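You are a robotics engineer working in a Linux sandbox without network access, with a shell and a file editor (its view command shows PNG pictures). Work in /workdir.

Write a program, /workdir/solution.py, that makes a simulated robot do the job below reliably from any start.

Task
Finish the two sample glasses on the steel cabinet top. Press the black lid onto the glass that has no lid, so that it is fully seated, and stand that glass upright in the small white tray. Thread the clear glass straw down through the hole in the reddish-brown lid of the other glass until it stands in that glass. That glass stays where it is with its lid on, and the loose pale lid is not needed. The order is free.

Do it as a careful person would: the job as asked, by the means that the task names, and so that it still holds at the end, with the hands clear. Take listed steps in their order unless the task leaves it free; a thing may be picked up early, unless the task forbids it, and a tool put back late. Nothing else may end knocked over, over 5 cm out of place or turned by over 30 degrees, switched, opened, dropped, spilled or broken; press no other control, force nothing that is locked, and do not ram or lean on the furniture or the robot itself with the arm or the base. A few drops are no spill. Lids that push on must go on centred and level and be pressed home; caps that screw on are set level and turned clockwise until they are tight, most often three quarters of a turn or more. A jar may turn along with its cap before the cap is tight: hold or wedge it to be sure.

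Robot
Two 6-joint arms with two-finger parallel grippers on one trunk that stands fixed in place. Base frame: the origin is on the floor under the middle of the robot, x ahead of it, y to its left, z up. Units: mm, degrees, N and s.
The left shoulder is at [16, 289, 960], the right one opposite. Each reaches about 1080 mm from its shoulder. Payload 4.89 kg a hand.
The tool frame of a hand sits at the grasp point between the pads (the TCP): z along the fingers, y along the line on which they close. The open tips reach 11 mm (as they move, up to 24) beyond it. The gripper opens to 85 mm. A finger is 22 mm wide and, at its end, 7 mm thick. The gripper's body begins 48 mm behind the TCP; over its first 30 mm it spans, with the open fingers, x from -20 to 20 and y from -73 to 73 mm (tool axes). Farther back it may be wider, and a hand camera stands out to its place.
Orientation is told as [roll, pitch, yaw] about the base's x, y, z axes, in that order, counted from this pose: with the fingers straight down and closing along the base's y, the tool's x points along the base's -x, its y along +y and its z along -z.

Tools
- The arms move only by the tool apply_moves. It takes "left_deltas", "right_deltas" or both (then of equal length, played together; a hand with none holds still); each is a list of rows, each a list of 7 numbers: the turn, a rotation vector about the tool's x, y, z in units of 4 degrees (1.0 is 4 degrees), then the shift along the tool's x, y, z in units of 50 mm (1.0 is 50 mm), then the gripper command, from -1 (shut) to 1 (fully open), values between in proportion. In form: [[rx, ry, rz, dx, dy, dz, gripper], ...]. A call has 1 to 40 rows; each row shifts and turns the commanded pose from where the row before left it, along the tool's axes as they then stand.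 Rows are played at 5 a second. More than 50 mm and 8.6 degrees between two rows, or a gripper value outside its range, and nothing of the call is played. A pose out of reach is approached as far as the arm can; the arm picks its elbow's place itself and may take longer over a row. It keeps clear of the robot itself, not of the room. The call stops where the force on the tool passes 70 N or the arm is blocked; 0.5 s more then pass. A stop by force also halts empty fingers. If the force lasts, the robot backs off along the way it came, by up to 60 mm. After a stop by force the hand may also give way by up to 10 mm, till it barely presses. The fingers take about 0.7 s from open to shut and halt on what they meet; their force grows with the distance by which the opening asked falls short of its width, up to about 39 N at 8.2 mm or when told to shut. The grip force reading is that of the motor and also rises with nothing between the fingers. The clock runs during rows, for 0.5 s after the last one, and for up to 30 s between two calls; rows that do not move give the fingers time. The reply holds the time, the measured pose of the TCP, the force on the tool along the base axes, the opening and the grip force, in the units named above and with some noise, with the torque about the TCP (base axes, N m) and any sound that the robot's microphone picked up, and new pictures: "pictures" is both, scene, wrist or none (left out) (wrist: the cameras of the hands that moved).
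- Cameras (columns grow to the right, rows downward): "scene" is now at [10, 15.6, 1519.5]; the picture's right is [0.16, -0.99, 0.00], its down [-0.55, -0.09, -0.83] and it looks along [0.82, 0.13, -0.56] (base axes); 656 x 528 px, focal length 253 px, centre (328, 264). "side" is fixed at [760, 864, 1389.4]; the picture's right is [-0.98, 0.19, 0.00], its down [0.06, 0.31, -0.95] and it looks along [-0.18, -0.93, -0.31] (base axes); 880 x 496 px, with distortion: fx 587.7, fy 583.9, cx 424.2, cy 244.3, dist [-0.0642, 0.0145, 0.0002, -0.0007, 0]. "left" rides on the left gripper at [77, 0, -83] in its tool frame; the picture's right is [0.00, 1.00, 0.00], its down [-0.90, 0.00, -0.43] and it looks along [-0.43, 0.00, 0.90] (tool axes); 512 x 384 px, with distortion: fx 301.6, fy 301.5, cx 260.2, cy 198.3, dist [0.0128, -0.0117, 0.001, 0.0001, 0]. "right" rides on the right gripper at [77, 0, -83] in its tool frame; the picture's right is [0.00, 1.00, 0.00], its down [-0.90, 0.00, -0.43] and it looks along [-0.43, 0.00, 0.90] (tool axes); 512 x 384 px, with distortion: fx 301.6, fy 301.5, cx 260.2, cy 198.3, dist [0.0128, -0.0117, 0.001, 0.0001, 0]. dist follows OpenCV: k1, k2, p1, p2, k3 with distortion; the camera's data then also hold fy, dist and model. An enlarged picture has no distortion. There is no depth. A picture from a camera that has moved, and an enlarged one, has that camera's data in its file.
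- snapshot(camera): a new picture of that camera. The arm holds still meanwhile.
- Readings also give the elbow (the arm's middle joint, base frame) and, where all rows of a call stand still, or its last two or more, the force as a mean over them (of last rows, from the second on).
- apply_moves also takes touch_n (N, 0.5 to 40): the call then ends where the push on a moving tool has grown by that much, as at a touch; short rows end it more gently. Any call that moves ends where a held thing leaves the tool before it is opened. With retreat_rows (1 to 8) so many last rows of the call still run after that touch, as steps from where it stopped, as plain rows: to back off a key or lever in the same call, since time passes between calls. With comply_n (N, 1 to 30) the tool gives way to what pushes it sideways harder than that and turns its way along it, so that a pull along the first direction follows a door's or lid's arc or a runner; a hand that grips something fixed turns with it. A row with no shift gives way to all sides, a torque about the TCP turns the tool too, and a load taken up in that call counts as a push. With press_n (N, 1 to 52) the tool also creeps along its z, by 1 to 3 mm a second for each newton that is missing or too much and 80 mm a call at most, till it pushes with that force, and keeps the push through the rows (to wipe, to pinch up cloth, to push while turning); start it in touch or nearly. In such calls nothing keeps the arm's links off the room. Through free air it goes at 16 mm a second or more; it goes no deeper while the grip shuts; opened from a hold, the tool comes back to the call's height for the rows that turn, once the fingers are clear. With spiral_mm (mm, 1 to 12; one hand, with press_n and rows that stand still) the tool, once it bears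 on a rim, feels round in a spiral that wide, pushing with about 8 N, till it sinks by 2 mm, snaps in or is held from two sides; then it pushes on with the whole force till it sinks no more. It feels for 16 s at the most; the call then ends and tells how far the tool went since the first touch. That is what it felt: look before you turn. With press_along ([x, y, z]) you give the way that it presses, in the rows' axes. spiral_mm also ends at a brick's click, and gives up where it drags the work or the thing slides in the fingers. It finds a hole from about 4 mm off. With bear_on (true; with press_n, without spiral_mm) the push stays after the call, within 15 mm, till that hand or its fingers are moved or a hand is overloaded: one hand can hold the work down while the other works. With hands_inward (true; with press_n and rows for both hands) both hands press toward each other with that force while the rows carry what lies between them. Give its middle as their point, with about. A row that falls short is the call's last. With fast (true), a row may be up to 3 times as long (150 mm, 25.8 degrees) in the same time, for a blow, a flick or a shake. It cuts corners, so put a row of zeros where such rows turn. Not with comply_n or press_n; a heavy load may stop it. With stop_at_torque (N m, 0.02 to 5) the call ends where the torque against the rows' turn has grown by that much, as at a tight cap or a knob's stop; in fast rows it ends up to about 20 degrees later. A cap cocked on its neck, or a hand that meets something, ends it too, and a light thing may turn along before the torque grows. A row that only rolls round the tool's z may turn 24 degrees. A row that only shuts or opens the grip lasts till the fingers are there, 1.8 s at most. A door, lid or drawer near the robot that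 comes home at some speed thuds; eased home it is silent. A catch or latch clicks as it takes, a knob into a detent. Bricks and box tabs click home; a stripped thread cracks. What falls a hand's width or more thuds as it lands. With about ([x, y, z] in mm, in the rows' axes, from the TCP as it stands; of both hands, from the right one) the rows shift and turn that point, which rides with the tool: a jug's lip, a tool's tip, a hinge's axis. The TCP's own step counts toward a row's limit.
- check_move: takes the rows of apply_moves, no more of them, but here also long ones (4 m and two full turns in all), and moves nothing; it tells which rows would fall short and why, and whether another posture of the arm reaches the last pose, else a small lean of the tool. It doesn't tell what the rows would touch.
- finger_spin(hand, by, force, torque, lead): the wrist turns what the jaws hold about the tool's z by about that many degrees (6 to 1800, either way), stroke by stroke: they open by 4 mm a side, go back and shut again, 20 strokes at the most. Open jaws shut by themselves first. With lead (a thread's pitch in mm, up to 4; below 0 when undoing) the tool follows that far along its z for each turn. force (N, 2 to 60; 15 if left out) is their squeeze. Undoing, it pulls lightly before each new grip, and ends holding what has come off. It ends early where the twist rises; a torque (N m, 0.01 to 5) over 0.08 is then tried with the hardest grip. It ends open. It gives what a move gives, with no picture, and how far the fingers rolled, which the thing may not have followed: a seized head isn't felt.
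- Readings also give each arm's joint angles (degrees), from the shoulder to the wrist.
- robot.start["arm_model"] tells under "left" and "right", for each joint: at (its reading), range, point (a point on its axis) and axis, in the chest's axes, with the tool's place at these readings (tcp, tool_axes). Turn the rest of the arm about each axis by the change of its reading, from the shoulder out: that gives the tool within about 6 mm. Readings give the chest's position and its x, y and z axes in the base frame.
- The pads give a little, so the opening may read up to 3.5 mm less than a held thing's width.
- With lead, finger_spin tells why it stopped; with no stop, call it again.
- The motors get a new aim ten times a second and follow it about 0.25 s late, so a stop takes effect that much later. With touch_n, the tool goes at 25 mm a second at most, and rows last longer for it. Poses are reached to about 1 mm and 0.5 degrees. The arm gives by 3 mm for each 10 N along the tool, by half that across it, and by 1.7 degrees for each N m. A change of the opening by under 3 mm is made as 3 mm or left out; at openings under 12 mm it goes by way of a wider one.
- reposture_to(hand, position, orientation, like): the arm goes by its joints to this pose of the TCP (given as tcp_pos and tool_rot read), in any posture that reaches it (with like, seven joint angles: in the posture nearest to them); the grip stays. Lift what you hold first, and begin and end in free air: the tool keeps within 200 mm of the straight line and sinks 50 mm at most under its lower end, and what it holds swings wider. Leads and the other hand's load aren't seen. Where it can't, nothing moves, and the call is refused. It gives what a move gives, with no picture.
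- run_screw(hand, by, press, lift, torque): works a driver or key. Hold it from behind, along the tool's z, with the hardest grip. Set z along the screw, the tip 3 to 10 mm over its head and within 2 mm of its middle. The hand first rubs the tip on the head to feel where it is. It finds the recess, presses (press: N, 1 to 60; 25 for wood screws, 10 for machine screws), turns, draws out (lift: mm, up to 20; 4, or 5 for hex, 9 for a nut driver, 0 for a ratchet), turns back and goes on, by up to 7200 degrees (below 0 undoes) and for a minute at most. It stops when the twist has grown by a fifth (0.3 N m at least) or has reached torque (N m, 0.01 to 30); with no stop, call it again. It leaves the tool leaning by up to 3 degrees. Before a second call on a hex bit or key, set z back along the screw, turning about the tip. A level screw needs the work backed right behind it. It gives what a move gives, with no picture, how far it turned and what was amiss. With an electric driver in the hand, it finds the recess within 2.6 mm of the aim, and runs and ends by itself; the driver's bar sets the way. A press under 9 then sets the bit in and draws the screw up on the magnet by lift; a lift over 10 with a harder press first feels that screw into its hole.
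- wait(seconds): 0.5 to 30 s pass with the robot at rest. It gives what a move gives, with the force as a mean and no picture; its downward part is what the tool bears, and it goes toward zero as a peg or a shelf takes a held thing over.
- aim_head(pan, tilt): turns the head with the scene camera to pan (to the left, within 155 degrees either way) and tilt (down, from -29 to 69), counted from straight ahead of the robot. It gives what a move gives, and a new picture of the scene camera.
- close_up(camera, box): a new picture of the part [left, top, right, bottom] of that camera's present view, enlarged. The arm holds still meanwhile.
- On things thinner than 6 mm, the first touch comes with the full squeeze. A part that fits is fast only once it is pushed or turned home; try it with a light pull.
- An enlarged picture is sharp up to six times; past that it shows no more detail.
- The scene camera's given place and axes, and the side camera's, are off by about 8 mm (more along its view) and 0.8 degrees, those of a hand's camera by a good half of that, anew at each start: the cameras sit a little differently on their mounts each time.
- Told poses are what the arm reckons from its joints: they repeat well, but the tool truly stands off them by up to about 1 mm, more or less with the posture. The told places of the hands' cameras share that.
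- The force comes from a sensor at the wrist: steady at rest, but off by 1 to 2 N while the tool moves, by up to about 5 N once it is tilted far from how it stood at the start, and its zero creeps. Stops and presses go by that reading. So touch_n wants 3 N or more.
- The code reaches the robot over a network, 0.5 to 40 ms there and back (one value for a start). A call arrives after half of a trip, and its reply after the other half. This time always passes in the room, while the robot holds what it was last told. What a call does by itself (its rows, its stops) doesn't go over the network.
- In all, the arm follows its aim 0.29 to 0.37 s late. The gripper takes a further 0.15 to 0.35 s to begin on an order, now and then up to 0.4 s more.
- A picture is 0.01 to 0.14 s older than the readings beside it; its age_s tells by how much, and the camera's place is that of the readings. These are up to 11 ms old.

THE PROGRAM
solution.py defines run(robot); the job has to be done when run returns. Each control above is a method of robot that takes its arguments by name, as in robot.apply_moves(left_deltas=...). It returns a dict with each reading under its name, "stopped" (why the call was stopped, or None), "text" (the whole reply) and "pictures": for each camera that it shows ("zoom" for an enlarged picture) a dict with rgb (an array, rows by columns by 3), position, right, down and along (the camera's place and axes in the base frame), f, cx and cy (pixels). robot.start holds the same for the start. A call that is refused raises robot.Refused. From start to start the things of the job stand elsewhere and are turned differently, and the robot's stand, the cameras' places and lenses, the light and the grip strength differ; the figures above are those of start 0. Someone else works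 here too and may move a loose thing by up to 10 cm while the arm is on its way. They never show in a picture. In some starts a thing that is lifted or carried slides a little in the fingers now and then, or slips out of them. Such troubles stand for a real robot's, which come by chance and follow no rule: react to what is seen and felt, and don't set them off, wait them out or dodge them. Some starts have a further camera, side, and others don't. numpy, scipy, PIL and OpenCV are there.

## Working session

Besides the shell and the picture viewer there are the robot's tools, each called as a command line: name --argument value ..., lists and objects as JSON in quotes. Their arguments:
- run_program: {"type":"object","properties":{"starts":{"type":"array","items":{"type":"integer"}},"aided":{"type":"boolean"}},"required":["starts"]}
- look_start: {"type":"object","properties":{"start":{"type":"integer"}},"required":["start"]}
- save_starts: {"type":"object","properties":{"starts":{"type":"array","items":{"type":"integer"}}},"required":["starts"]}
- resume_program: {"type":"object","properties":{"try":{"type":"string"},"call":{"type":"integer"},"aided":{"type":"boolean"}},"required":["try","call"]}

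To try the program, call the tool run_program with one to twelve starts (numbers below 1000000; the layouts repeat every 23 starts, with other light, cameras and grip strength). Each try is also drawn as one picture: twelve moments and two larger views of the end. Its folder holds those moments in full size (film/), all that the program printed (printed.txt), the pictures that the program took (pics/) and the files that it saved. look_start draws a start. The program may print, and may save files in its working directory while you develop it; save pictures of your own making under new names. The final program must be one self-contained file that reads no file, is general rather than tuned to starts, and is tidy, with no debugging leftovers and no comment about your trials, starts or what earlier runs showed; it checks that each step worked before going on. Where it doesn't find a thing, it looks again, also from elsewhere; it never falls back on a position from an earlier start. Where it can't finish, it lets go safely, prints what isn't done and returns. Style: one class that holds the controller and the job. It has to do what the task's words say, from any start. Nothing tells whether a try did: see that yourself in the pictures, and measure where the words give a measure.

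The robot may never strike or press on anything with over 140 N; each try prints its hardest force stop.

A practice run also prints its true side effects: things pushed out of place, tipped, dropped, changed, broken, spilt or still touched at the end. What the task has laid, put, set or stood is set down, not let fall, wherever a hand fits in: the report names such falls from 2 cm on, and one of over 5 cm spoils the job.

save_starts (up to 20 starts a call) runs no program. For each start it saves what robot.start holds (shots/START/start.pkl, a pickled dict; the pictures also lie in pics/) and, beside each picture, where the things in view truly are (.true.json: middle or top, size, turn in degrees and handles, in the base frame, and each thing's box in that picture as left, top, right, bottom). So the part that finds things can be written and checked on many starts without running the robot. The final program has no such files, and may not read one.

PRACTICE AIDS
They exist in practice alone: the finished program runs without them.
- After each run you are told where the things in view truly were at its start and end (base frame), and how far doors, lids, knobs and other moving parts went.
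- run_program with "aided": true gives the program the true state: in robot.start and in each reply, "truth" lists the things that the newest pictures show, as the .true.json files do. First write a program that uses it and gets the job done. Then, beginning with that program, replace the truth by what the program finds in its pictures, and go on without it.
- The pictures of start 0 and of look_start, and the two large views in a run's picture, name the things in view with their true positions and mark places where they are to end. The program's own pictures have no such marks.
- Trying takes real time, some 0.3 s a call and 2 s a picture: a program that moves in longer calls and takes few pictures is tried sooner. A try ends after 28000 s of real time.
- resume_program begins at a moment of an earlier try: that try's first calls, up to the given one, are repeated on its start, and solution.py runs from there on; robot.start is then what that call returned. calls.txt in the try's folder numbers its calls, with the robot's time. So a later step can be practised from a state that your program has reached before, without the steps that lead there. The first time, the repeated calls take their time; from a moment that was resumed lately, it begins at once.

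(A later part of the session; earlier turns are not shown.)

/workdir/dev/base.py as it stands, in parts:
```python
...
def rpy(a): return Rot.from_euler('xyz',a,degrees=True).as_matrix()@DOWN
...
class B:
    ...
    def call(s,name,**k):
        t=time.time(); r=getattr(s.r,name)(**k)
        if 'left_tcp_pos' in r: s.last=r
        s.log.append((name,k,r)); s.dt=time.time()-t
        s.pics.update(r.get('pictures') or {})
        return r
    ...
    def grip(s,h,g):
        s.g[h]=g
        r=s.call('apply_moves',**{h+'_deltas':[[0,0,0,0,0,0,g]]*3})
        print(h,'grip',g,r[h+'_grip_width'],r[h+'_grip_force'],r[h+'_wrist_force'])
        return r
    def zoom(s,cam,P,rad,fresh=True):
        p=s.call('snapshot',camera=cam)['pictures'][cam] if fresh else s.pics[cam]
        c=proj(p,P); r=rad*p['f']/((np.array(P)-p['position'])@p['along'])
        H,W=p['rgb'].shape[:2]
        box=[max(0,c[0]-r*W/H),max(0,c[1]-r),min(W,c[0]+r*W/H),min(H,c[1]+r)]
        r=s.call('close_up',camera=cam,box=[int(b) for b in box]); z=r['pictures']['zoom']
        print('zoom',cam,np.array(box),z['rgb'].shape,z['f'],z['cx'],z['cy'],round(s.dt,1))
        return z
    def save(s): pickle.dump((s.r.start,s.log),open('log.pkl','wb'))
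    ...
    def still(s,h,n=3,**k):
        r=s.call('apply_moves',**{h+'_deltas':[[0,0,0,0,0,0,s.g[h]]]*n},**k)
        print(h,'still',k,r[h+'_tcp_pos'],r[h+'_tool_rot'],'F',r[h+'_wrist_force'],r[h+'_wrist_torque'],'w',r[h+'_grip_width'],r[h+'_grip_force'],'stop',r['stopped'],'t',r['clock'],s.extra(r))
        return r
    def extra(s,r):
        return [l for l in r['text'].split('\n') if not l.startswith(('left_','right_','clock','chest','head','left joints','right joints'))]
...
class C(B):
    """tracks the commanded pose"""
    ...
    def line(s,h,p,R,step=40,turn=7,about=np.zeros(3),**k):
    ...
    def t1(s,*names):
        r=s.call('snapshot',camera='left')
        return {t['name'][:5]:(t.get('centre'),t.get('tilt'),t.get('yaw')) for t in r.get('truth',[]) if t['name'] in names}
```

View /workdir/start0/pics/000_scene.png

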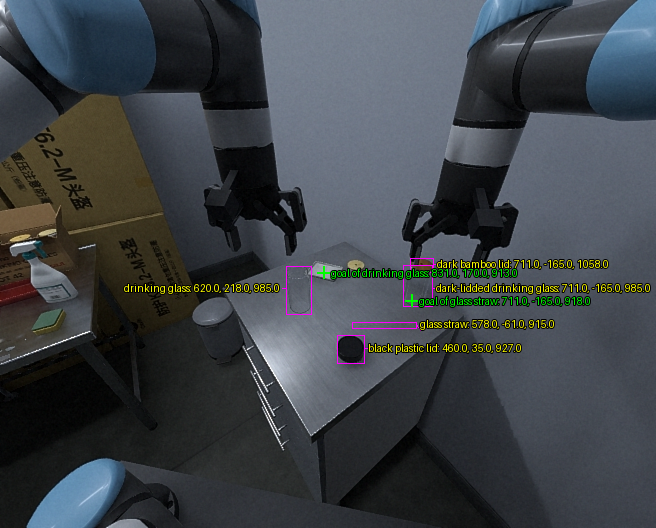

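```bash
cd /workdir; ls runs/016_start0 runs/016_start0/pics | head -80; cat runs/016_start0/printed.txt; cat runs/004_start0/calls.txt | cut -c1-200 | head -30
```

```text
runs/016_start0:
calls.txt
film
film.png
log.pkl
pics
printed.txt
solution.py

runs/016_start0/pics:
027_left.json
027_left.png
031_left.json
031_left.png
034_left.json
034_left.png
038_left.json
038_left.png
041_left.json
041_left.png
045_left.json
045_left.png
048_left.json
048_left.png
051_left.json
051_left.png
055_left.json
055_left.png
058_left.json
058_left.png
062_left.json
062_left.png
065_left.json
065_left.png
068_left.json
068_left.png
072_left.json
072_left.png
075_left.json
075_left.png
079_left.json
079_left.png
082_left.json
082_left.png
085_left.json
085_left.png
089_left.json
089_left.png
092_left.json
092_left.png
093_side.json
093_side.png
094_zoom.json
094_zoom.png
10 -3 8 plug [-3.64  0.73  8.18] [0.3, 10.0, 0.1] [0.7, -0.6, 0.2] [0.07, 0.11, 0.01] {'drink': ([620.0, 218.0, 985.0], 0, 93.0), 'black': ([619.0, 219.0, 1083.0], 10, -45.0)}
10 -3 1.5 plug [-2.54  0.83  2.38] [0.3, 10.0, 0.1] [0.2, -0.1, 0.7] [0.03, 0.0, 0.01] {'drink': ([620.0, 218.0, 985.0], 0, 93.0), 'black': ([620.0, 219.0, 1077.0], 10, -45.0)}
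10 1 1.5 plug [1.26 0.43 1.48] [0.3, 10.0, 0.1] [0.3, -0.2, 0.2] [0.03, 0.04, 0.01] {'drink': ([621.0, 219.0, 985.0], 0, 93.0), 'black': ([624.0, 219.0, 1077.0], 10, -45.0)}
10 2 0.5 plug [2.36 0.63 0.58] [0.3, 10.0, 0.1] [0.2, -0.2, 0.4] [0.03, 0.03, 0.02] {'drink': ([622.0, 219.0, 985.0], 0, 93.0), 'black': ([625.0, 219.0, 1076.0], 10, -45.0)}
10 2.5 -0.5 plug [ 2.96  0.73 -0.32] [0.3, 10.0, 0.1] [0.3, 0.2, 0.6] [0.0, 0.02, 0.01] {'drink': ([623.0, 219.0, 985.0], 0, 93.0), 'black': ([626.0, 219.0, 1075.0], 10, -45.0)}
10 3 -1.5 plug [ 2.96  0.78 -0.42] [0.2, 10.0, 0.1] [0.3, 0.0, 3.5] [0.0, 0.03, 0.01] {'drink': ([623.0, 219.0, 985.0], 0, 93.0), 'black': ([626.0, 219.0, 1075.0], 10, -45.0)}
10 3.5 -2.5 plug [ 3.52  0.75 -0.51] [0.1, 10.1, 0.0] [-1.1, 0.4, 6.2] [-0.17, 0.06, 0.01] {'drink': ([624.0, 219.0, 985.0], 0, 92.0), 'black': ([626.0, 219.0, 1075.0], 10, -46.0)}
10 4 -3.5 plug [ 3.76  0.45 -0.52] [0.1, 10.0, 0.0] [-0.4, 0.3, 7.9] [-0.12, 0.11, 0.0] {'drink': ([624.0, 219.0, 985.0], 0, 92.0), 'black': ([626.0, 219.0, 1075.0], 10, -46.0)}
9 4.5 -3.5 plug [ 4.42  0.11 -0.51] [-0.2, 9.0, 0.0] [-0.9, 0.8, 8.6] [-0.22, 0.07, 0.01] {'drink': ([624.0, 219.0, 985.0], 0, 92.0), 'black': ([627.0, 219.0, 1075.0], 9, -45.0)}
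8 5 -3.5 plug [ 5.28 -0.34 -0.5 ] [-0.3, 8.0, 0.0] [-1.6, -0.1, 7.9] [-0.09, 0.0, 0.0] {'drink': ([625.0, 219.0, 985.0], 0, 92.0), 'black': ([627.0, 219.0, 1075.0], 8, -45.0)}
7 5.5 -3.5 plug [ 5.29 -0.49 -0.37] [-0.2, 7.1, -0.1] [-0.6, 0.0, 8.8] [-0.23, 0.13, 0.0] {'drink': ([625.0, 219.0, 985.0], 0, 92.0), 'black': ([627.0, 218.0, 1075.0], 7, -45.0)}
6 6 -3.5 plug [ 5.86 -0.08 -0.54] [-0.4, 6.1, -0.1] [-0.1, 0.5, 7.7] [-0.22, 0.2, 0.01] {'drink': ([626.0, 219.0, 985.0], 0, 92.0), 'black': ([627.0, 219.0, 1075.0], 7, -45.0)}
5 6 -4 plug [ 5.91 -0.48 -0.51] [-0.4, 4.9, -0.1] [-0.4, 0.4, 10.6] [-0.31, 0.19, 0.03] {'drink': ([626.0, 219.0, 985.0], 1, 92.0), 'black': ([627.0, 218.0, 1075.0], 5, -45.0)}
4 6 -5 plug [ 6.19 -0.43 -0.45] [-0.5, 4.1, -0.1] [-1.2, 1.5, 11.3] [-0.54, 0.12, 0.03] {'drink': ([626.0, 219.0, 985.0], 1, 91.0), 'black': ([627.0, 218.0, 1075.0], 5, -45.0)}
3 6 -6 plug [ 6.   -0.12 -0.6 ] [-0.9, 3.0, -0.1] [-0.7, 1.3, 14.2] [-0.57, 0.19, 0.02] {'drink': ([626.0, 219.0, 985.0], 0, 91.0), 'black': ([627.0, 219.0, 1075.0], 4, -45.0)}
2 6 -7 plug [ 6.22 -0.27 -0.53] [-0.8, 2.1, -0.1] [-0.6, 0.6, 13.7] [-0.48, 0.2, 0.01] {'drink': ([626.0, 219.0, 985.0], 0, 91.0), 'black': ([627.0, 219.0, 1075.0], 3, -45.0)}
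1 6 -8 plug [ 6.13 -0.38 -0.47] [-0.6, 1.0, -0.1] [0.0, 0.6, 15.4] [-0.41, 0.25, 0.01] {'drink': ([626.0, 219.0, 985.0], 1, 91.0), 'black': ([626.0, 218.0, 1075.0], 2, -45.0)}
0 6 -9 plug [ 6.4  -0.23 -0.69] [-0.5, 0.2, -0.1] [-1.7, 0.7, 17.7] [-0.46, 0.11, 0.01] {'drink': ([626.0, 219.0, 985.0], 0, 91.0), 'black': ([627.0, 219.0, 1075.0], 2, -45.0)}
-1 6 -10 plug [ 7.26 -0.17 -1.2 ] [-0.8, -1.2, -0.1] [-0.9, 0.8, 19.7] [-0.34, 0.18, 0.01] {'drink': ([626.0, 219.0, 985.0], 0, 91.0), 'black': ([627.0, 219.0, 1075.0], 3, -45.0)}
-3 6 -11 plug [ 7.24 -0.28 -1.5 ] [-0.6, -3.3, -0.1] [-1.1, 1.3, 18.9] [-0.52, 0.06, 0.0] {'drink': ([626.0, 219.0, 985.0], 0, 91.0), 'black': ([626.0, 219.0, 1075.0], 3, -45.0)}
zoom side [351.9  273.95 523.91 370.9 ] (497, 880, 3) 2975.8 374.2 -146.4 0.8
1 1.6 s apply_moves
2 4.0 s apply_moves
3 5.8 s apply_moves
4 7.0 s apply_moves
5 7.0 s snapshot
6 7.0 s close_up
7 8.6 s apply_moves
8 9.8 s apply_moves
9 9.8 s snapshot
10 11.4 s apply_moves
11 12.6 s apply_moves
12 12.6 s snapshot
13 12.6 s close_up
14 12.7 s snapshot
15 14.7 s apply_moves
16 15.8 s apply_moves
17 15.8 s snapshot
18 16.7 s apply_moves
19 17.9 s apply_moves
20 17.9 s snapshot
21 17.9 s close_up
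22 17.9 s snapshot
23 20.2 s apply_moves
24 21.4 s apply_moves
25 21.4 s snapshot
26 21.4 s close_up
27 23.0 s apply_moves
28 23.0 s snapshot
29 24.6 s apply_moves
30 24.6 s snapshot
```

```bash
cd /workdir; for d in runs/00[3-9]* runs/01*; do echo $d $(ls $d/pics | grep zoom.png); done; ls pics | head -50
```

```text
runs/003_start0 001_zoom.png 002_zoom.png 003_zoom.png 004_zoom.png 005_zoom.png 009_zoom.png 010_zoom.png 015_zoom.png 021_zoom.png 025_zoom.png
runs/004_start0 007_zoom.png 015_zoom.png 024_zoom.png 029_zoom.png 042_zoom.png
runs/005_start0 069_zoom.png 074_zoom.png
runs/006_start0 046_zoom.png 069_zoom.png
runs/007_start0 127_zoom.png
runs/008_start0 032_zoom.png 042_zoom.png 057_zoom.png
runs/009_start0 043_zoom.png 051_zoom.png 072_zoom.png 075_zoom.png
runs/010_start0 066_zoom.png 074_zoom.png 080_zoom.png 083_zoom.png
runs/011_start0 052_zoom.png
runs/012_start0 030_zoom.png
runs/013_start0 034_zoom.png
runs/014_start0 054_zoom.png
runs/015_start0 080_zoom.png
runs/016_start0 094_zoom.png
```

```bash
cd /workdir; cat dev/mont.py; python dev/mont.py pics/m.png 3 0.75 runs/004_start0/pics/*zoom.png runs/003_start0/pics/00[1-4]_zoom.png
```

```text
import sys,cv2,numpy as np
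def mont(files,cols,scale=1.0,labels=None):
    ims=[cv2.imread(f) if isinstance(f,str) else f for f in files]
    ims=[cv2.resize(i,None,fx=scale,fy=scale,interpolation=cv2.INTER_AREA if scale<1 else cv2.INTER_CUBIC) for i in ims]
    h=max(i.shape[0] for i in ims); w=max(i.shape[1] for i in ims)
    rows=(len(ims)+cols-1)//cols
    out=np.zeros((rows*h,cols*w,3),np.uint8)
    for k,i in enumerate(ims):
        y,x=k//cols*h,k%cols*w
        out[y:y+i.shape[0],x:x+i.shape[1]]=i
        if labels: cv2.putText(out,str(labels[k]),(x+4,y+16),cv2.FONT_HERSHEY_SIMPLEX,0.5,(0,255,255),1)
    return out
if __name__=='__main__':
    out,cols,scale=sys.argv[1],int(sys.argv[2]),float(sys.argv[3])
    fs=sys.argv[4:]
    cv2.imwrite(out,mont(fs,cols,scale,['/'.join(f.split('/')[-3:]).replace('/pics/','/') for f in fs]))
```

View /workdir/pics/m.png

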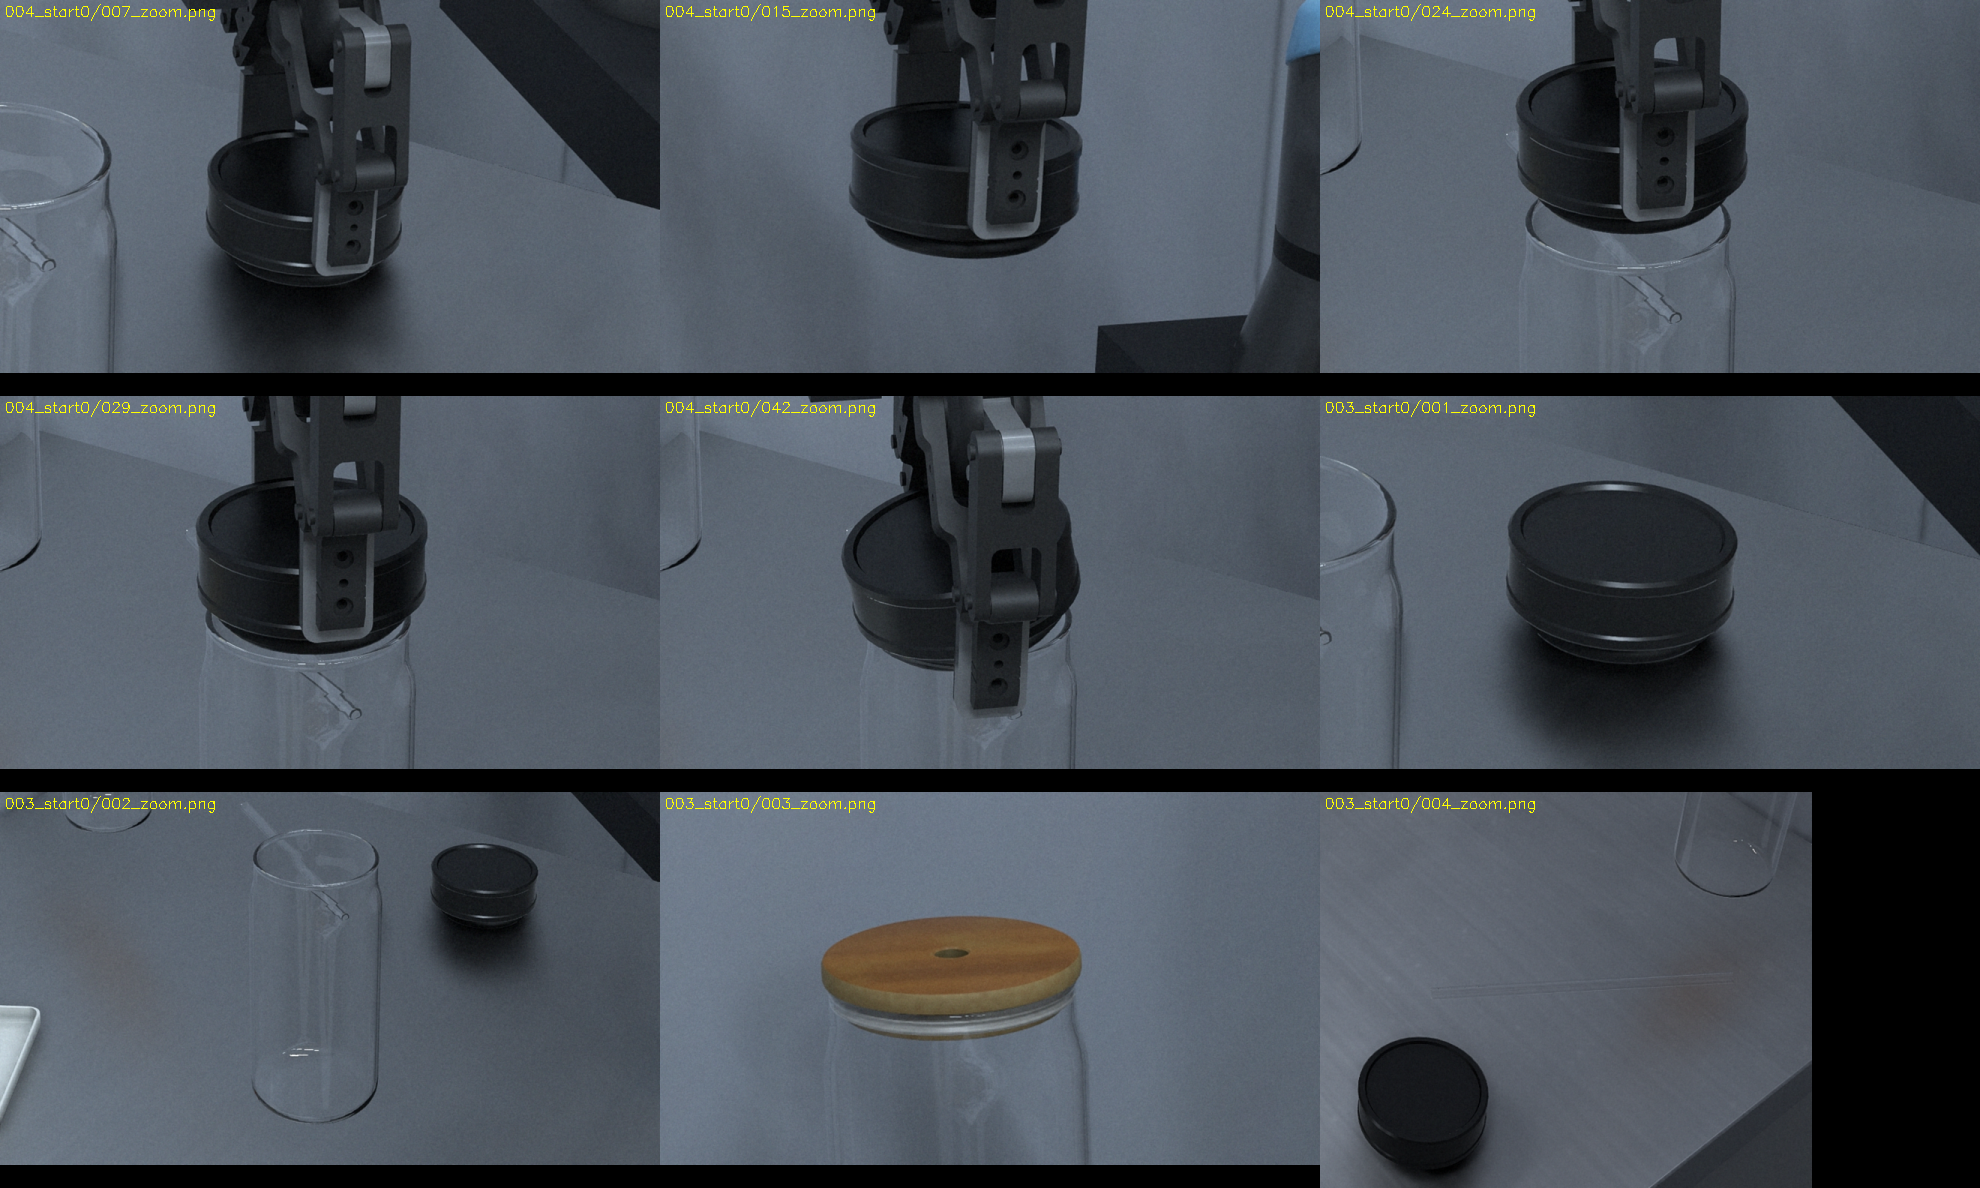

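```bash
cd /workdir; cat > dev/e1.py <<'EOF'
import io,contextlib
def run(robot):
    b=C(robot); b.g['left']=-1
    b.cmd['left']=(np.array([620,218,1094.]),rpy([0,0,0]))
    b.line('left',[600,218,1250],rpy([0,0,0]))
    b.line('right',[560,-250,1300],rpy([0,0,0]))
    RL=rpy([-90,0,0]); RR=rpy([90,0,0])
    b.line('left',[560,60,1300],RL)
    b.line('right',[560,-150,1300],RR)
    c=np.array([560,60,1300.])+RL@np.array([1.0,-0.8,26.8])
    print(b.t1('black plastic lid'))
    b.zoom('right',c,50)
    b.zoom('scene',c,60)
    b.line('right',c+[0,-10,0],RR,step=15)
    for a in range(0,45,4):
        with contextlib.redirect_stdout(io.StringIO()):
            b.line('right',c+[0,-10,0],RR@Rot.from_euler('z',a,degrees=True).as_matrix())
            b.grip('right',-1); r=b.still('right',3)
            if a==0: b.zoom('scene',c,60)
            b.grip('right',0.75)
        print(a,r['right_grip_width'],r['right_grip_force'],r['right_wrist_force'],r['right_wrist_torque'],r['left_grip_width'])
    b.save()
EOF
cat dev/base.py dev/e1.py > solution.py
```

```text
(no output)
```

resume_program --try "runs/004_start0" --call 19 --aided true

```text
start 0: the program ran to its end; ended at 106 s after 60 calls; force stops 0; side effects: black lid is still touched; pressed on wallx+ with the arm or base; picture: runs/017_start0/film.png
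truly, at the start (base frame, mm): drinking glass middle [620.0, 218.0, 985.0], turned 93.0 degrees; white weighing tray top [831.0, 170.0, 913.0], turned -104.0 degrees; glass straw middle [578.0, -61.0, 915.0], turned 103.0 degrees; dark-lidded drinking glass middle [711.0, -165.0, 985.0], turned -178.0 degrees; black plastic lid middle [460.0, 35.0, 927.0], turned -45.0 degrees; dark bamboo lid middle [711.0, -165.0, 1058.0], turned -178.0 degrees
truly, at the end (base frame, mm): drinking glass middle [620.0, 218.0, 985.0], turned 93.0 degrees; white weighing tray top [831.0, 170.0, 913.0], turned -104.0 degrees; glass straw middle [578.0, -61.0, 915.0], turned 103.0 degrees; dark-lidded drinking glass middle [711.0, -165.0, 985.0], turned -178.0 degrees; black plastic lid middle [584.0, 58.0, 1293.0], turned -39.0 degrees; dark bamboo lid middle [711.0, -165.0, 1058.0], turned -178.0 degrees
truly, parts that move: top supply cabinet drawer slides from 0 (shut) to 475 (open) mm: 0 at the start, 0 to 0 on the way, 0 at the end
left path [ 599.4  217.9 1249.8] err [-0.6 -0.1 -0.2] 0.1 F [0.8, -0.2, -0.5] [0.04, 0.11, 0.01] w 74.8 stop  t 19.2
right path [ 558.8 -250.1 1300.2] err [-1.2 -0.1  0.2] 0.2 F [-0.5, -0.2, -0.5] [0.02, -0.07, 0.02] w 85.2 stop  t 21.0
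left path [ 559.5   63.5 1299.1] err [-0.5  3.5 -0.9] 2.02 F [-0.1, -1.3, 0.1] [0.03, 0.05, 0.05] w 74.4 stop  t 24.2
right path [ 558.1 -215.6 1301.8] err [ -1.9 -65.6   1.8] 60.5 F [0.9, -0.9, 0.4] [0.06, 0.07, 0.13] w 85.2 stop stopped in row 6 (right hand): the arm was blocked; the comm t 26.0
{'black': ([558.0, 48.0, 1300.0], 88, -3.0)}
zoom right [465.72 104.15 512.   241.2 ] (384, 512, 3) 846.8 -237.4 264.7 0.6
zoom scene [326.22 183.03 392.   235.98] (528, 656, 3) 2516.5 19.9 810.7 0.5
right path [ 558.3   20.6 1303.4] err [-0.7 -2.6  2.6] 1.97 F [-0.6, -3.7, 2.3] [-0.39, -0.09, 0.03] w 85.2 stop stopped in row 16 (right hand): the arm was blocked; the com t 30.1
0 60.0 38.9 [1.8, -5.6, 2.3] [-0.07, -0.18, 0.18] 74.4
4 60.0 38.5 [9.0, -14.5, -2.1] [-0.97, -0.38, 0.11] 74.4
8 60.0 38.9 [1.3, -21.8, 4.3] [-0.08, 0.14, -0.41] 74.4
12 58.4 34.0 [-0.3, -3.2, 2.6] [-0.84, -0.37, 0.37] 74.4
16 58.0 37.7 [-0.3, -4.4, 3.3] [-0.28, -0.01, 0.26] 74.4
20 56.0 30.9 [7.6, -3.0, -5.7] [-0.58, 0.02, 0.19] 74.8
24 52.8 37.2 [-1.5, -6.1, 6.6] [-0.35, 0.13, 0.05] 74.8
28 0.0 31.6 [-0.2, -4.2, 2.6] [-0.51, -0.09, 0.13] 74.8
32 0.0 30.8 [-0.3, -3.7, 2.2] [-0.51, -0.05, 0.09] 74.8
36 0.0 27.8 [-0.4, -4.1, 2.4] [-0.53, -0.05, 0.09] 74.8
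40 0.0 29.8 [-0.1, -4.2, 2.4] [-0.5, -0.05, 0.11] 74.8
44 0.0 27.3 [-0.4, -3.8, 2.7] [-0.5, -0.1, 0.0] 74.8
```

```bash
cd /workdir; python dev/mont.py pics/m.png 3 1.0 runs/017_start0/pics/*zoom.png; ls runs/017_start0/pics
```

```text
030_left.json
030_left.png
031_right.json
031_right.png
032_zoom.json
032_zoom.png
033_scene.json
033_scene.png
034_zoom.json
034_zoom.png
040_scene.json
040_scene.png
041_zoom.json
041_zoom.png
```

View /workdir/runs/017_start0/film.png

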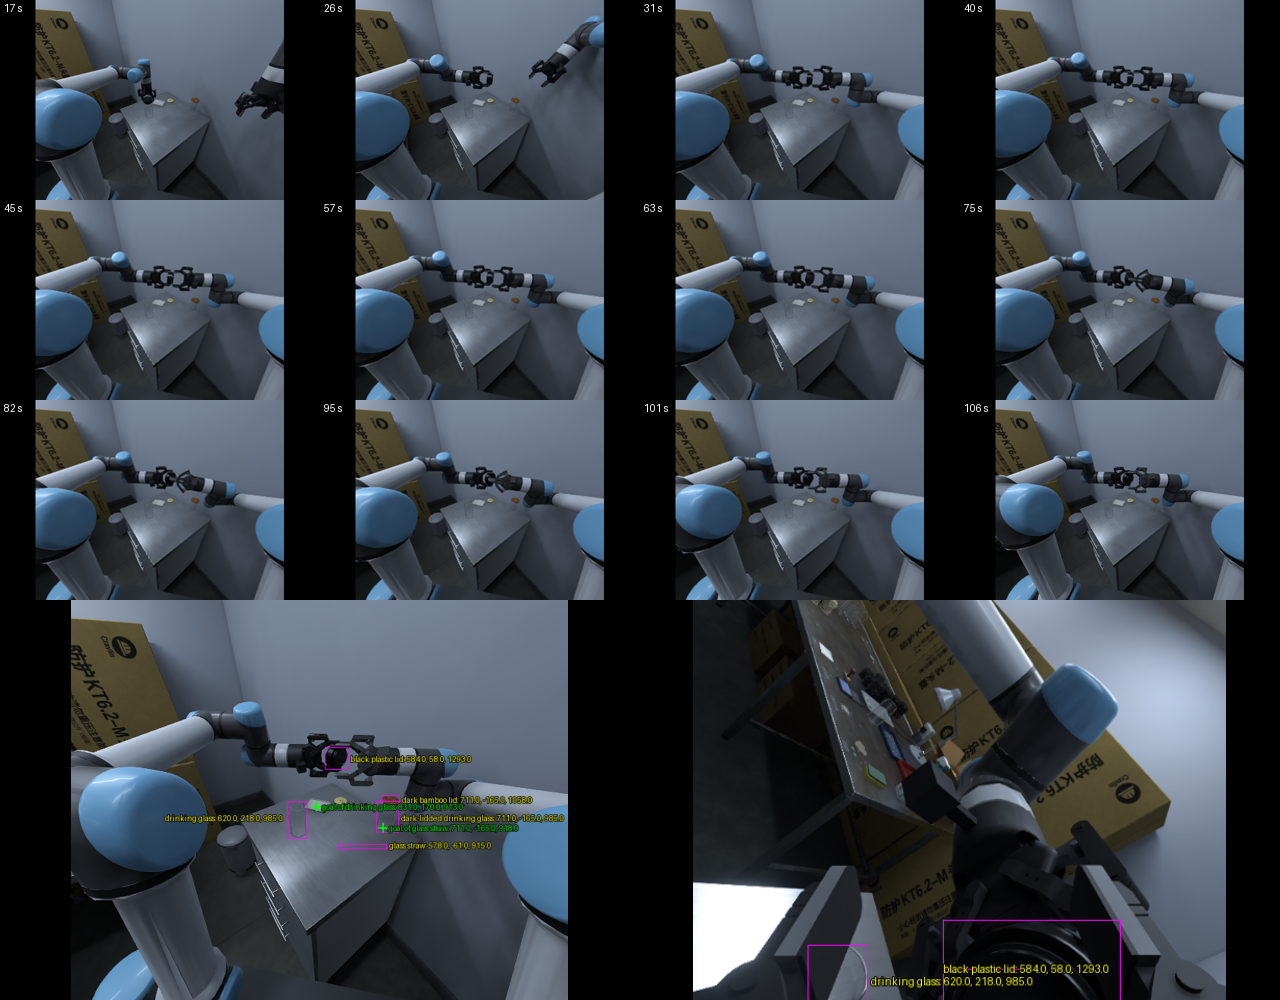

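View /workdir/pics/m.png

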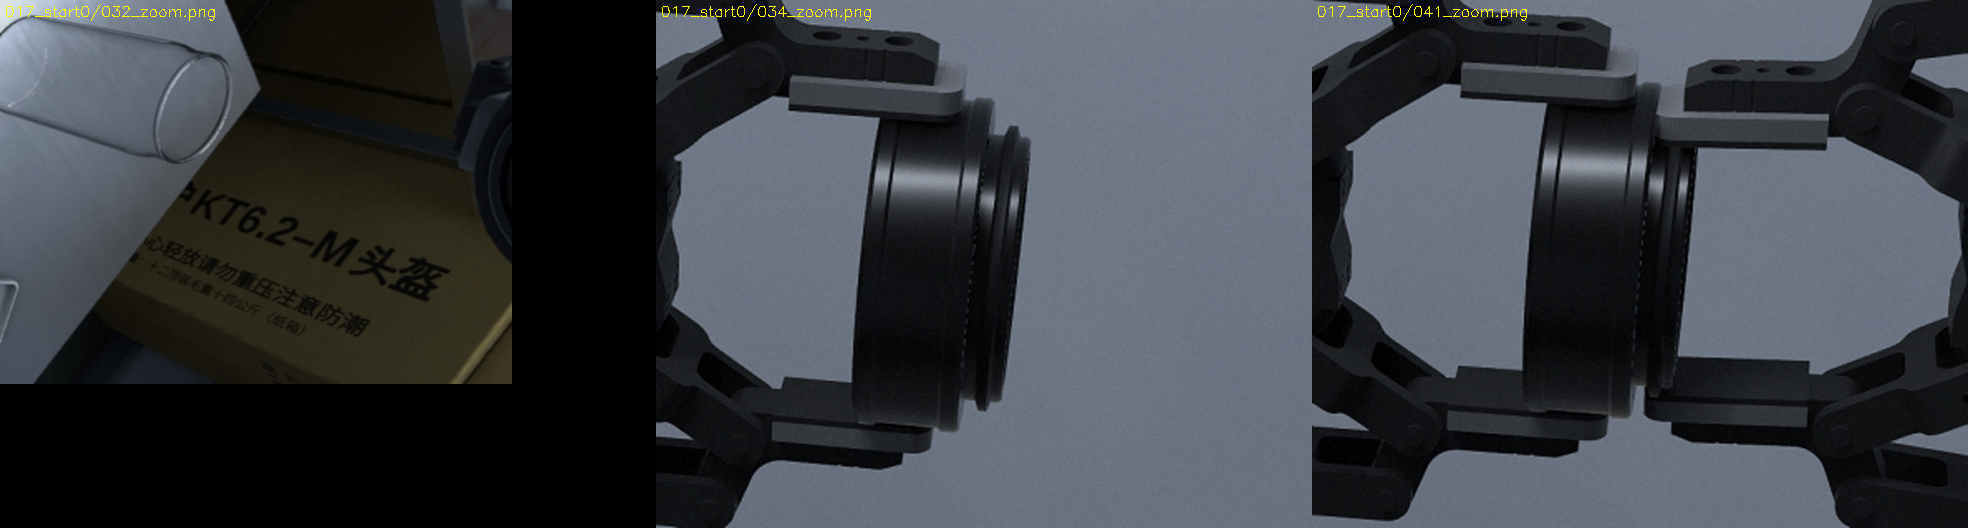

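```bash
cd /workdir; cat dev/summ.py; python dev/summ.py | head -50
```

```text
import json,glob,pickle,numpy as np
for s in range(40):
    th={}
    for f in glob.glob(f'shots/{s}/pics/*.true.json'):
        for t in json.load(open(f))['things']: th[t['name']]=t
    d=pickle.load(open(f'shots/{s}/start.pkl','rb'))
    def c(n):
        t=th.get(n)
        if not t: return None
        return [int(x) for x in (t.get('centre') or t.get('top'))]+[int(t['yaw'])]
    print(s,'G',c('drinking glass'),'T',c('white weighing tray'),'S',c('glass straw'),'G2',c('dark-lidded drinking glass'),'L',c('black plastic lid'), list(d['pictures'].keys())[-1], [n for n in th if n not in('drinking glass','white weighing tray','glass straw','dark-lidded drinking glass','black plastic lid','dark bamboo lid')])
    print('    ',[ (th[n]['size']) for n in th if True], d['left_tcp_pos'],d['right_tcp_pos'],d['left_tool_rot'],d['head pan, tilt'],d['chest position'])
0 G [620, 218, 985, 93] T [831, 170, 913, -104] S [578, -61, 915, 103] G2 [711, -165, 985, -178] L [460, 35, 927, -45] side []
     [[72.0, 70.0, 148.0], [116.0, 86.0], [200.0, 8.0, 8.0], [72.0, 70.0, 148.0], [75.0, 75.0, 33.0], [70.0, 70.0, 15.0]] [342.7, 183.0, 1316.9] [371.9, -110.3, 1297.5] [0.0, 0.1, 0.0] [9.2, 34.0] [-0.0, 0.0, 960.1]
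1 G [501, 147, 985, 151] T [655, -12, 913, 43] S [595, -148, 915, 164] G2 [821, -176, 985, -171] L [495, 0, 927, -45] side []
     [[72.0, 70.0, 148.0], [116.0, 86.0], [200.0, 8.0, 8.0], [72.0, 70.0, 148.0], [75.0, 75.0, 33.0]] [365.1, 131.1, 1310.5] [362.4, -139.6, 1317.2] [0.0, 0.0, 0.0] [-9.2, 35.5] [-0.2, 0.2, 960.1]
2 G [619, 246, 985, -163] T [831, 127, 913, -123] S [729, -266, 915, 62] G2 [697, -137, 985, 101] L [530, -35, 927, -45] side []
     [[72.0, 70.0, 148.0], [116.0, 86.0], [200.0, 8.0, 8.0], [72.0, 70.0, 148.0], [75.0, 75.0, 33.0], [70.0, 70.0, 15.0]] [483.6, 283.2, 1250.1] [375.6, -97.1, 1249.7] [0.0, 0.0, 0.0] [-7.5, 37.6] [0.1, 0.1, 960.0]
3 G [771, -34, 985, 148] T [843, 121, 913, -43] S [530, -171, 915, 154] G2 [839, -140, 985, -15] L [460, -35, 927, -45] side []
     [[72.0, 70.0, 148.0], [116.0, 86.0], [200.0, 8.0, 8.0], [72.0, 70.0, 148.0], [75.0, 75.0, 33.0]] [373.0, 106.9, 1250.6] [334.5, -196.9, 1345.5] [0.1, -0.2, -0.1] [-3.5, 41.8] [0.2, -0.1, 960.0]
4 G [511, 127, 985, -137] T [824, 235, 913, 56] S [549, -92, 915, -113] G2 [858, -15, 985, 16] L [460, -35, 927, -45] side []
     [[72.0, 70.0, 148.0], [116.0, 86.0], [200.0, 8.0, 8.0], [72.0, 70.0, 148.0], [75.0, 75.0, 33.0]] [397.1, 259.9, 1285.0] [441.6, -174.0, 1249.3] [0.1, -0.1, 0.0] [15.9, 38.9] [-0.1, 0.1, 959.7]
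5 G [612, 239, 985, 145] T [773, 302, 913, -65] S [677, -170, 915, 167] G2 [847, 144, 985, -132] L [460, 35, 927, -45] side []
     [[72.0, 70.0, 148.0], [116.0, 86.0], [200.0, 8.0, 8.0], [72.0, 70.0, 148.0], [75.0, 75.0, 33.0]] [422.7, 368.0, 1250.0] [373.0, -106.1, 1315.0] [0.0, 0.0, 0.0] [11.3, 33.1] [0.0, 0.2, 960.1]
6 G [572, -67, 985, -12] T [905, 221, 913, -100] S [653, -173, 915, -127] G2 [773, 104, 985, 108] L [460, 36, 927, -45] side []
     [[72.0, 70.0, 148.0], [116.0, 86.0], [200.0, 8.0, 8.0], [72.0, 70.0, 148.0], [75.0, 75.0, 33.0]] [343.2, 180.8, 1314.2] [368.9, -120.5, 1292.3] [0.0, -0.1, -0.2] [-5.6, 29.6] [-0.2, -0.0, 960.0]
7 G [526, 180, 985, -4] T [875, 46, 913, -80] S [627, -196, 915, -131] G2 [661, -271, 985, 105] L [460, -35, 927, -45] side []
     [[72.0, 70.0, 148.0], [116.0, 86.0], [200.0, 8.0, 8.0], [72.0, 70.0, 148.0], [75.0, 75.0, 33.0], [70.0, 70.0, 15.0]] [362.4, 138.9, 1270.8] [351.6, -162.8, 1325.0] [0.0, 0.0, 0.1] [-7.6, 39.4] [-0.1, -0.1, 960.0]
8 G [447, 127, 985, 84] T [595, 222, 913, 132] S [682, -226, 915, -3] G2 [600, 50, 985, 148] L [460, -35, 927, -45] side []
     [[72.0, 70.0, 148.0], [116.0, 86.0], [200.0, 8.0, 8.0], [72.0, 70.0, 148.0], [70.0, 70.0, 15.0], [75.0, 75.0, 33.0]] [350.2, 167.3, 1334.7] [448.4, -154.4, 1249.9] [0.0, 0.0, 0.1] [3.3, 50.2] [0.1, 0.1, 960.0]
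9 G [586, 234, 985, 48] T [708, 304, 913, 20] S [645, -246, 915, -40] G2 [734, -27, 985, -11] L [460, -35, 927, -45] side []
     [[72.0, 70.0, 148.0], [116.0, 86.0], [200.0, 8.0, 8.0], [72.0, 70.0, 148.0], [75.0, 75.0, 33.0], [70.0, 70.0, 15.0]] [383.3, 279.7, 1305.2] [377.8, -90.1, 1316.2] [0.0, 0.1, 0.1] [-2.8, 41.7] [-0.2, -0.0, 960.2]
10 G [605, 116, 985, 3] T [824, 161, 913, -80] S [562, -104, 915, -126] G2 [774, -152, 985, -39] L [424, 0, 927, -45] side []
     [[72.0, 70.0, 148.0], [116.0, 86.0], [200.0, 8.0, 8.0], [72.0, 70.0, 148.0], [75.0, 75.0, 33.0], [70.0, 70.0, 15.0]] [359.0, 149.6, 1314.5] [444.0, -166.6, 1249.7] [0.2, 0.0, -0.1] [14.2, 33.7] [0.0, -0.0, 960.0]
11 G [769, 38, 985, -31] T [674, 269, 913, 30] S [697, -143, 915, -145] G2 [802, -162, 985, 119] L [460, -35, 927, -45] side []
     [[72.0, 70.0, 148.0], [116.0, 86.0], [200.0, 8.0, 8.0], [72.0, 70.0, 148.0], [75.0, 75.0, 33.0], [70.0, 70.0, 15.0]] [344.3, 178.4, 1298.8] [423.8, -212.1, 1249.6] [0.0, -0.1, 0.0] [10.5, 32.5] [0.0, -0.1, 960.2]
12 G [516, 202, 985, 132] T [690, 161, 913, 55] S [591, -198, 915, 126] G2 [795, -36, 985, -139] L [495, 0, 927, -45] side []
     [[72.0, 70.0, 148.0], [116.0, 86.0], [200.0, 8.0, 8.0], [72.0, 70.0, 148.0], [75.0, 75.0, 33.0]] [341.0, 184.6, 1309.2] [371.5, -112.1, 1249.9] [0.0, 0.0, -0.1] [7.6, 38.8] [0.1, -0.0, 960.1]
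13 G [541, -101, 985, 117] T [615, 322, 913, -42] S [769, -78, 915, -109] G2 [756, 168, 985, -17] L [460, -35, 927, -45] side []
     [[72.0, 70.0, 148.0], [116.0, 86.0], [200.0, 8.0, 8.0], [72.0, 70.0, 148.0], [75.0, 75.0, 33.0]] [348.1, 172.0, 1304.3] [430.1, -201.3, 1274.4] [0.0, 0.0, 0.0] [12.4, 35.4] [0.2, 0.0, 960.0]
14 G [626, 81, 985, -45] T [696, 207, 913, -5] S [534, 56, 915, 149] G2 [824, 104, 985, -29] L [424, 0, 927, -45] side []
     [[72.0, 70.0, 148.0], [116.0, 86.0], [200.0, 8.0, 8.0], [72.0, 70.0, 148.0], [75.0, 75.0, 33.0]] [412.4, 233.8, 1280.4] [378.1, -86.9, 1250.0] [0.0, 0.0, 0.0] [9.1, 35.2] [0.0, -0.1, 960.0]
15 G [816, 167, 985, -52] T [667, 246, 913, -64] S [605, -73, 915, -43] G2 [770, -181, 985, -1] L [460, -35, 927, -45] side []
     [[72.0, 70.0, 148.0], [116.0, 86.0], [200.0, 8.0, 8.0], [72.0, 70.0, 148.0], [75.0, 75.0, 33.0]] [335.7, 195.3, 1299.8] [376.9, -91.2, 1318.6] [0.0, 0.0, 0.1] [-2.1, 39.2] [0.1, 0.0, 960.1]
16 G [575, 190, 985, 117] T [824, 209, 913, -38] S [682, -187, 915, 73] G2 [731, 98, 985, 151] L [460, 35, 927, -45] side []
     [[72.0, 70.0, 148.0], [116.0, 86.0], [200.0, 8.0, 8.0], [72.0, 70.0, 148.0], [75.0, 75.0, 33.0]] [381.0, 282.8, 1323.2] [371.3, -112.4, 1250.3] [0.0, 0.0, 0.0] [5.9, 36.9] [0.0, 0.1, 960.1]
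17 G [635, -14, 985, 103] T [580, 174, 913, -111] S [540, -236, 915, -51] G2 [861, 11, 985, -157] L [495, -71, 927, -45] side ['weighing tray']
     [[72.0, 70.0, 148.0], [116.0, 86.0], [200.0, 8.0, 8.0], [72.0, 70.0, 148.0], [125.0, 95.0, 12.0], [75.0, 75.0, 33.0]] [430.9, 197.3, 1250.7] [361.4, -141.2, 1306.8] [0.0, -0.1, 0.1] [11.5, 41.9] [0.1, 0.1, 960.0]
18 G [339, 8, 985, -115] T [793, 247, 913, 84] S [559, -189, 915, -29] G2 [747, -135, 985, 172] L [460, -35, 927, -45] side []
     [[72.0, 70.0, 148.0], [116.0, 86.0], [200.0, 8.0, 8.0], [72.0, 70.0, 148.0], [75.0, 75.0, 33.0], [70.0, 70.0, 15.0]] [353.4, 159.7, 1330.9] [424.5, -212.2, 1249.8] [0.0, 0.0, 0.1] [9.2, 49.6] [-0.0, -0.1, 960.0]
19 G [571, 93, 985, 119] T [912, 157, 913, -85] S [637, -218, 915, -140] G2 [737, -89, 985, 4] L [460, -35, 927, -45] side []
     [[72.0, 70.0, 148.0], [116.0, 86.0], [200.0, 8.0, 8.0], [72.0, 70.0, 148.0], [75.0, 75.0, 33.0]] [344.6, 178.3, 1309.3] [345.1, -177.6, 1294.0] [0.0, 0.0, 0.0] [-12.4, 43.8] [0.0, 0.0, 959.9]
20 G [718, -87, 985, -121] T [800, 150, 913, -4] S [535, -220, 915, 148] G2 [785, -152, 985, -46] L [424, 0, 927, -45] side []
     [[72.0, 70.0, 148.0], [116.0, 86.0], [200.0, 8.0, 8.0], [72.0, 70.0, 148.0], [75.0, 75.0, 33.0]] [376.7, 93.7, 1307.3] [350.0, -168.1, 1321.0] [0.0, 0.0, 0.1] [9.7, 43.6] [0.1, -0.0, 960.1]
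21 G [753, -173, 985, 50] T [636, 116, 913, -124] S [564, -220, 915, 163] G2 [786, -31, 985, 165] L [495, -71, 927, -45] side []
     [[72.0, 70.0, 148.0], [116.0, 86.0], [200.0, 8.0, 8.0], [72.0, 70.0, 148.0], [75.0, 75.0, 33.0]] [374.7, 102.0, 1282.7] [341.8, -183.7, 1296.6] [0.0, 0.0, 0.0] [0.1, 42.2] [-0.0, -0.1, 960.0]
22 G [669, 269, 985, 41] T [824, 116, 913, 84] S [612, -54, 915, 143] G2 [657, -239, 985, 86] L [424, 0, 927, -45] side []
     [[72.0, 70.0, 148.0], [116.0, 86.0], [200.0, 8.0, 8.0], [72.0, 70.0, 148.0], [75.0, 75.0, 33.0], [70.0, 70.0, 15.0]] [458.7, 322.5, 1277.3] [380.6, -73.6, 1283.9] [0.0, 0.0, 0.0] [3.3, 45.6] [0.1, 0.0, 960.0]
23 G [620, 219, 985, 93] T [831, 171, 913, -104] S [578, -61, 915, 103] G2 [711, -165, 985, -178] L [460, 36, 927, -45] side []
     [[72.0, 70.0, 148.0], [116.0, 86.0], [200.0, 8.0, 8.0], [72.0, 70.0, 148.0], [75.0, 75.0, 33.0], [70.0, 70.0, 15.0]] [318.8, 221.3, 1336.9] [383.0, -61.3, 1249.9] [0.0, 0.0, 0.1] [0.1, 41.9] [0.0, 0.1, 960.0]
24 G [501, 147, 985, 151] T [655, -12, 913, 43] S [595, -148, 915, 164] G2 [821, -176, 985, -171] L [495, 0, 927, -45] side ['weighing tray']
     [[72.0, 70.0, 148.0], [116.0, 86.0], [200.0, 8.0, 8.0], [72.0, 70.0, 148.0], [75.0, 75.0, 33.0], [70.0, 70.0, 15.0], [125.0, 95.0, 12.0]] [359.8, 145.6, 1284.9] [446.5, -160.1, 1249.6] [0.0, 0.0, 0.0] [6.8, 43.6] [0.2, 0.3, 960.0]
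```

```bash
cd /workdir; cat > dev/e1.py <<'EOF'
import io,contextlib
def run(robot):
    b=C(robot)
    R=rpy([0,0,0]); G=np.array([600,50,0.])
    N=('dark bamboo lid','dark-lidded drinking glass')
    b.line('right',[400,-250,1300],R)
    b.line('left',G+[0,0,1200],R)
    b.line('left',G+[0,0,1072],R,step=20)
    b.still('left',3)
    b.grip('left',-1); b.still('left',3)
    b.zoom('side',G+[0,0,1060],50)
    def t():
        r=b.call('snapshot',camera='left')
        return [(t['name'][:7],t.get('centre'),t.get('tilt'),t.get('yaw')) for t in r.get('truth',[]) if t['name'] in N]
    for dz in list(range(1,16,2))+list(range(13,-6,-2)):
        with contextlib.redirect_stdout(io.StringIO()):
            b.line('left',G+[0,0,1072+dz],R,step=1); r=b.still('left',3)
        print(dz,r['left_tcp_pos'],r['left_wrist_force'],r['left_wrist_torque'],r['left_grip_width'],b.extra(r),t())
        if dz==15: b.zoom('side',G+[0,0,1060],50)
    b.save()
EOF
cat dev/base.py dev/e1.py > solution.py
```

```text
(no output)
```

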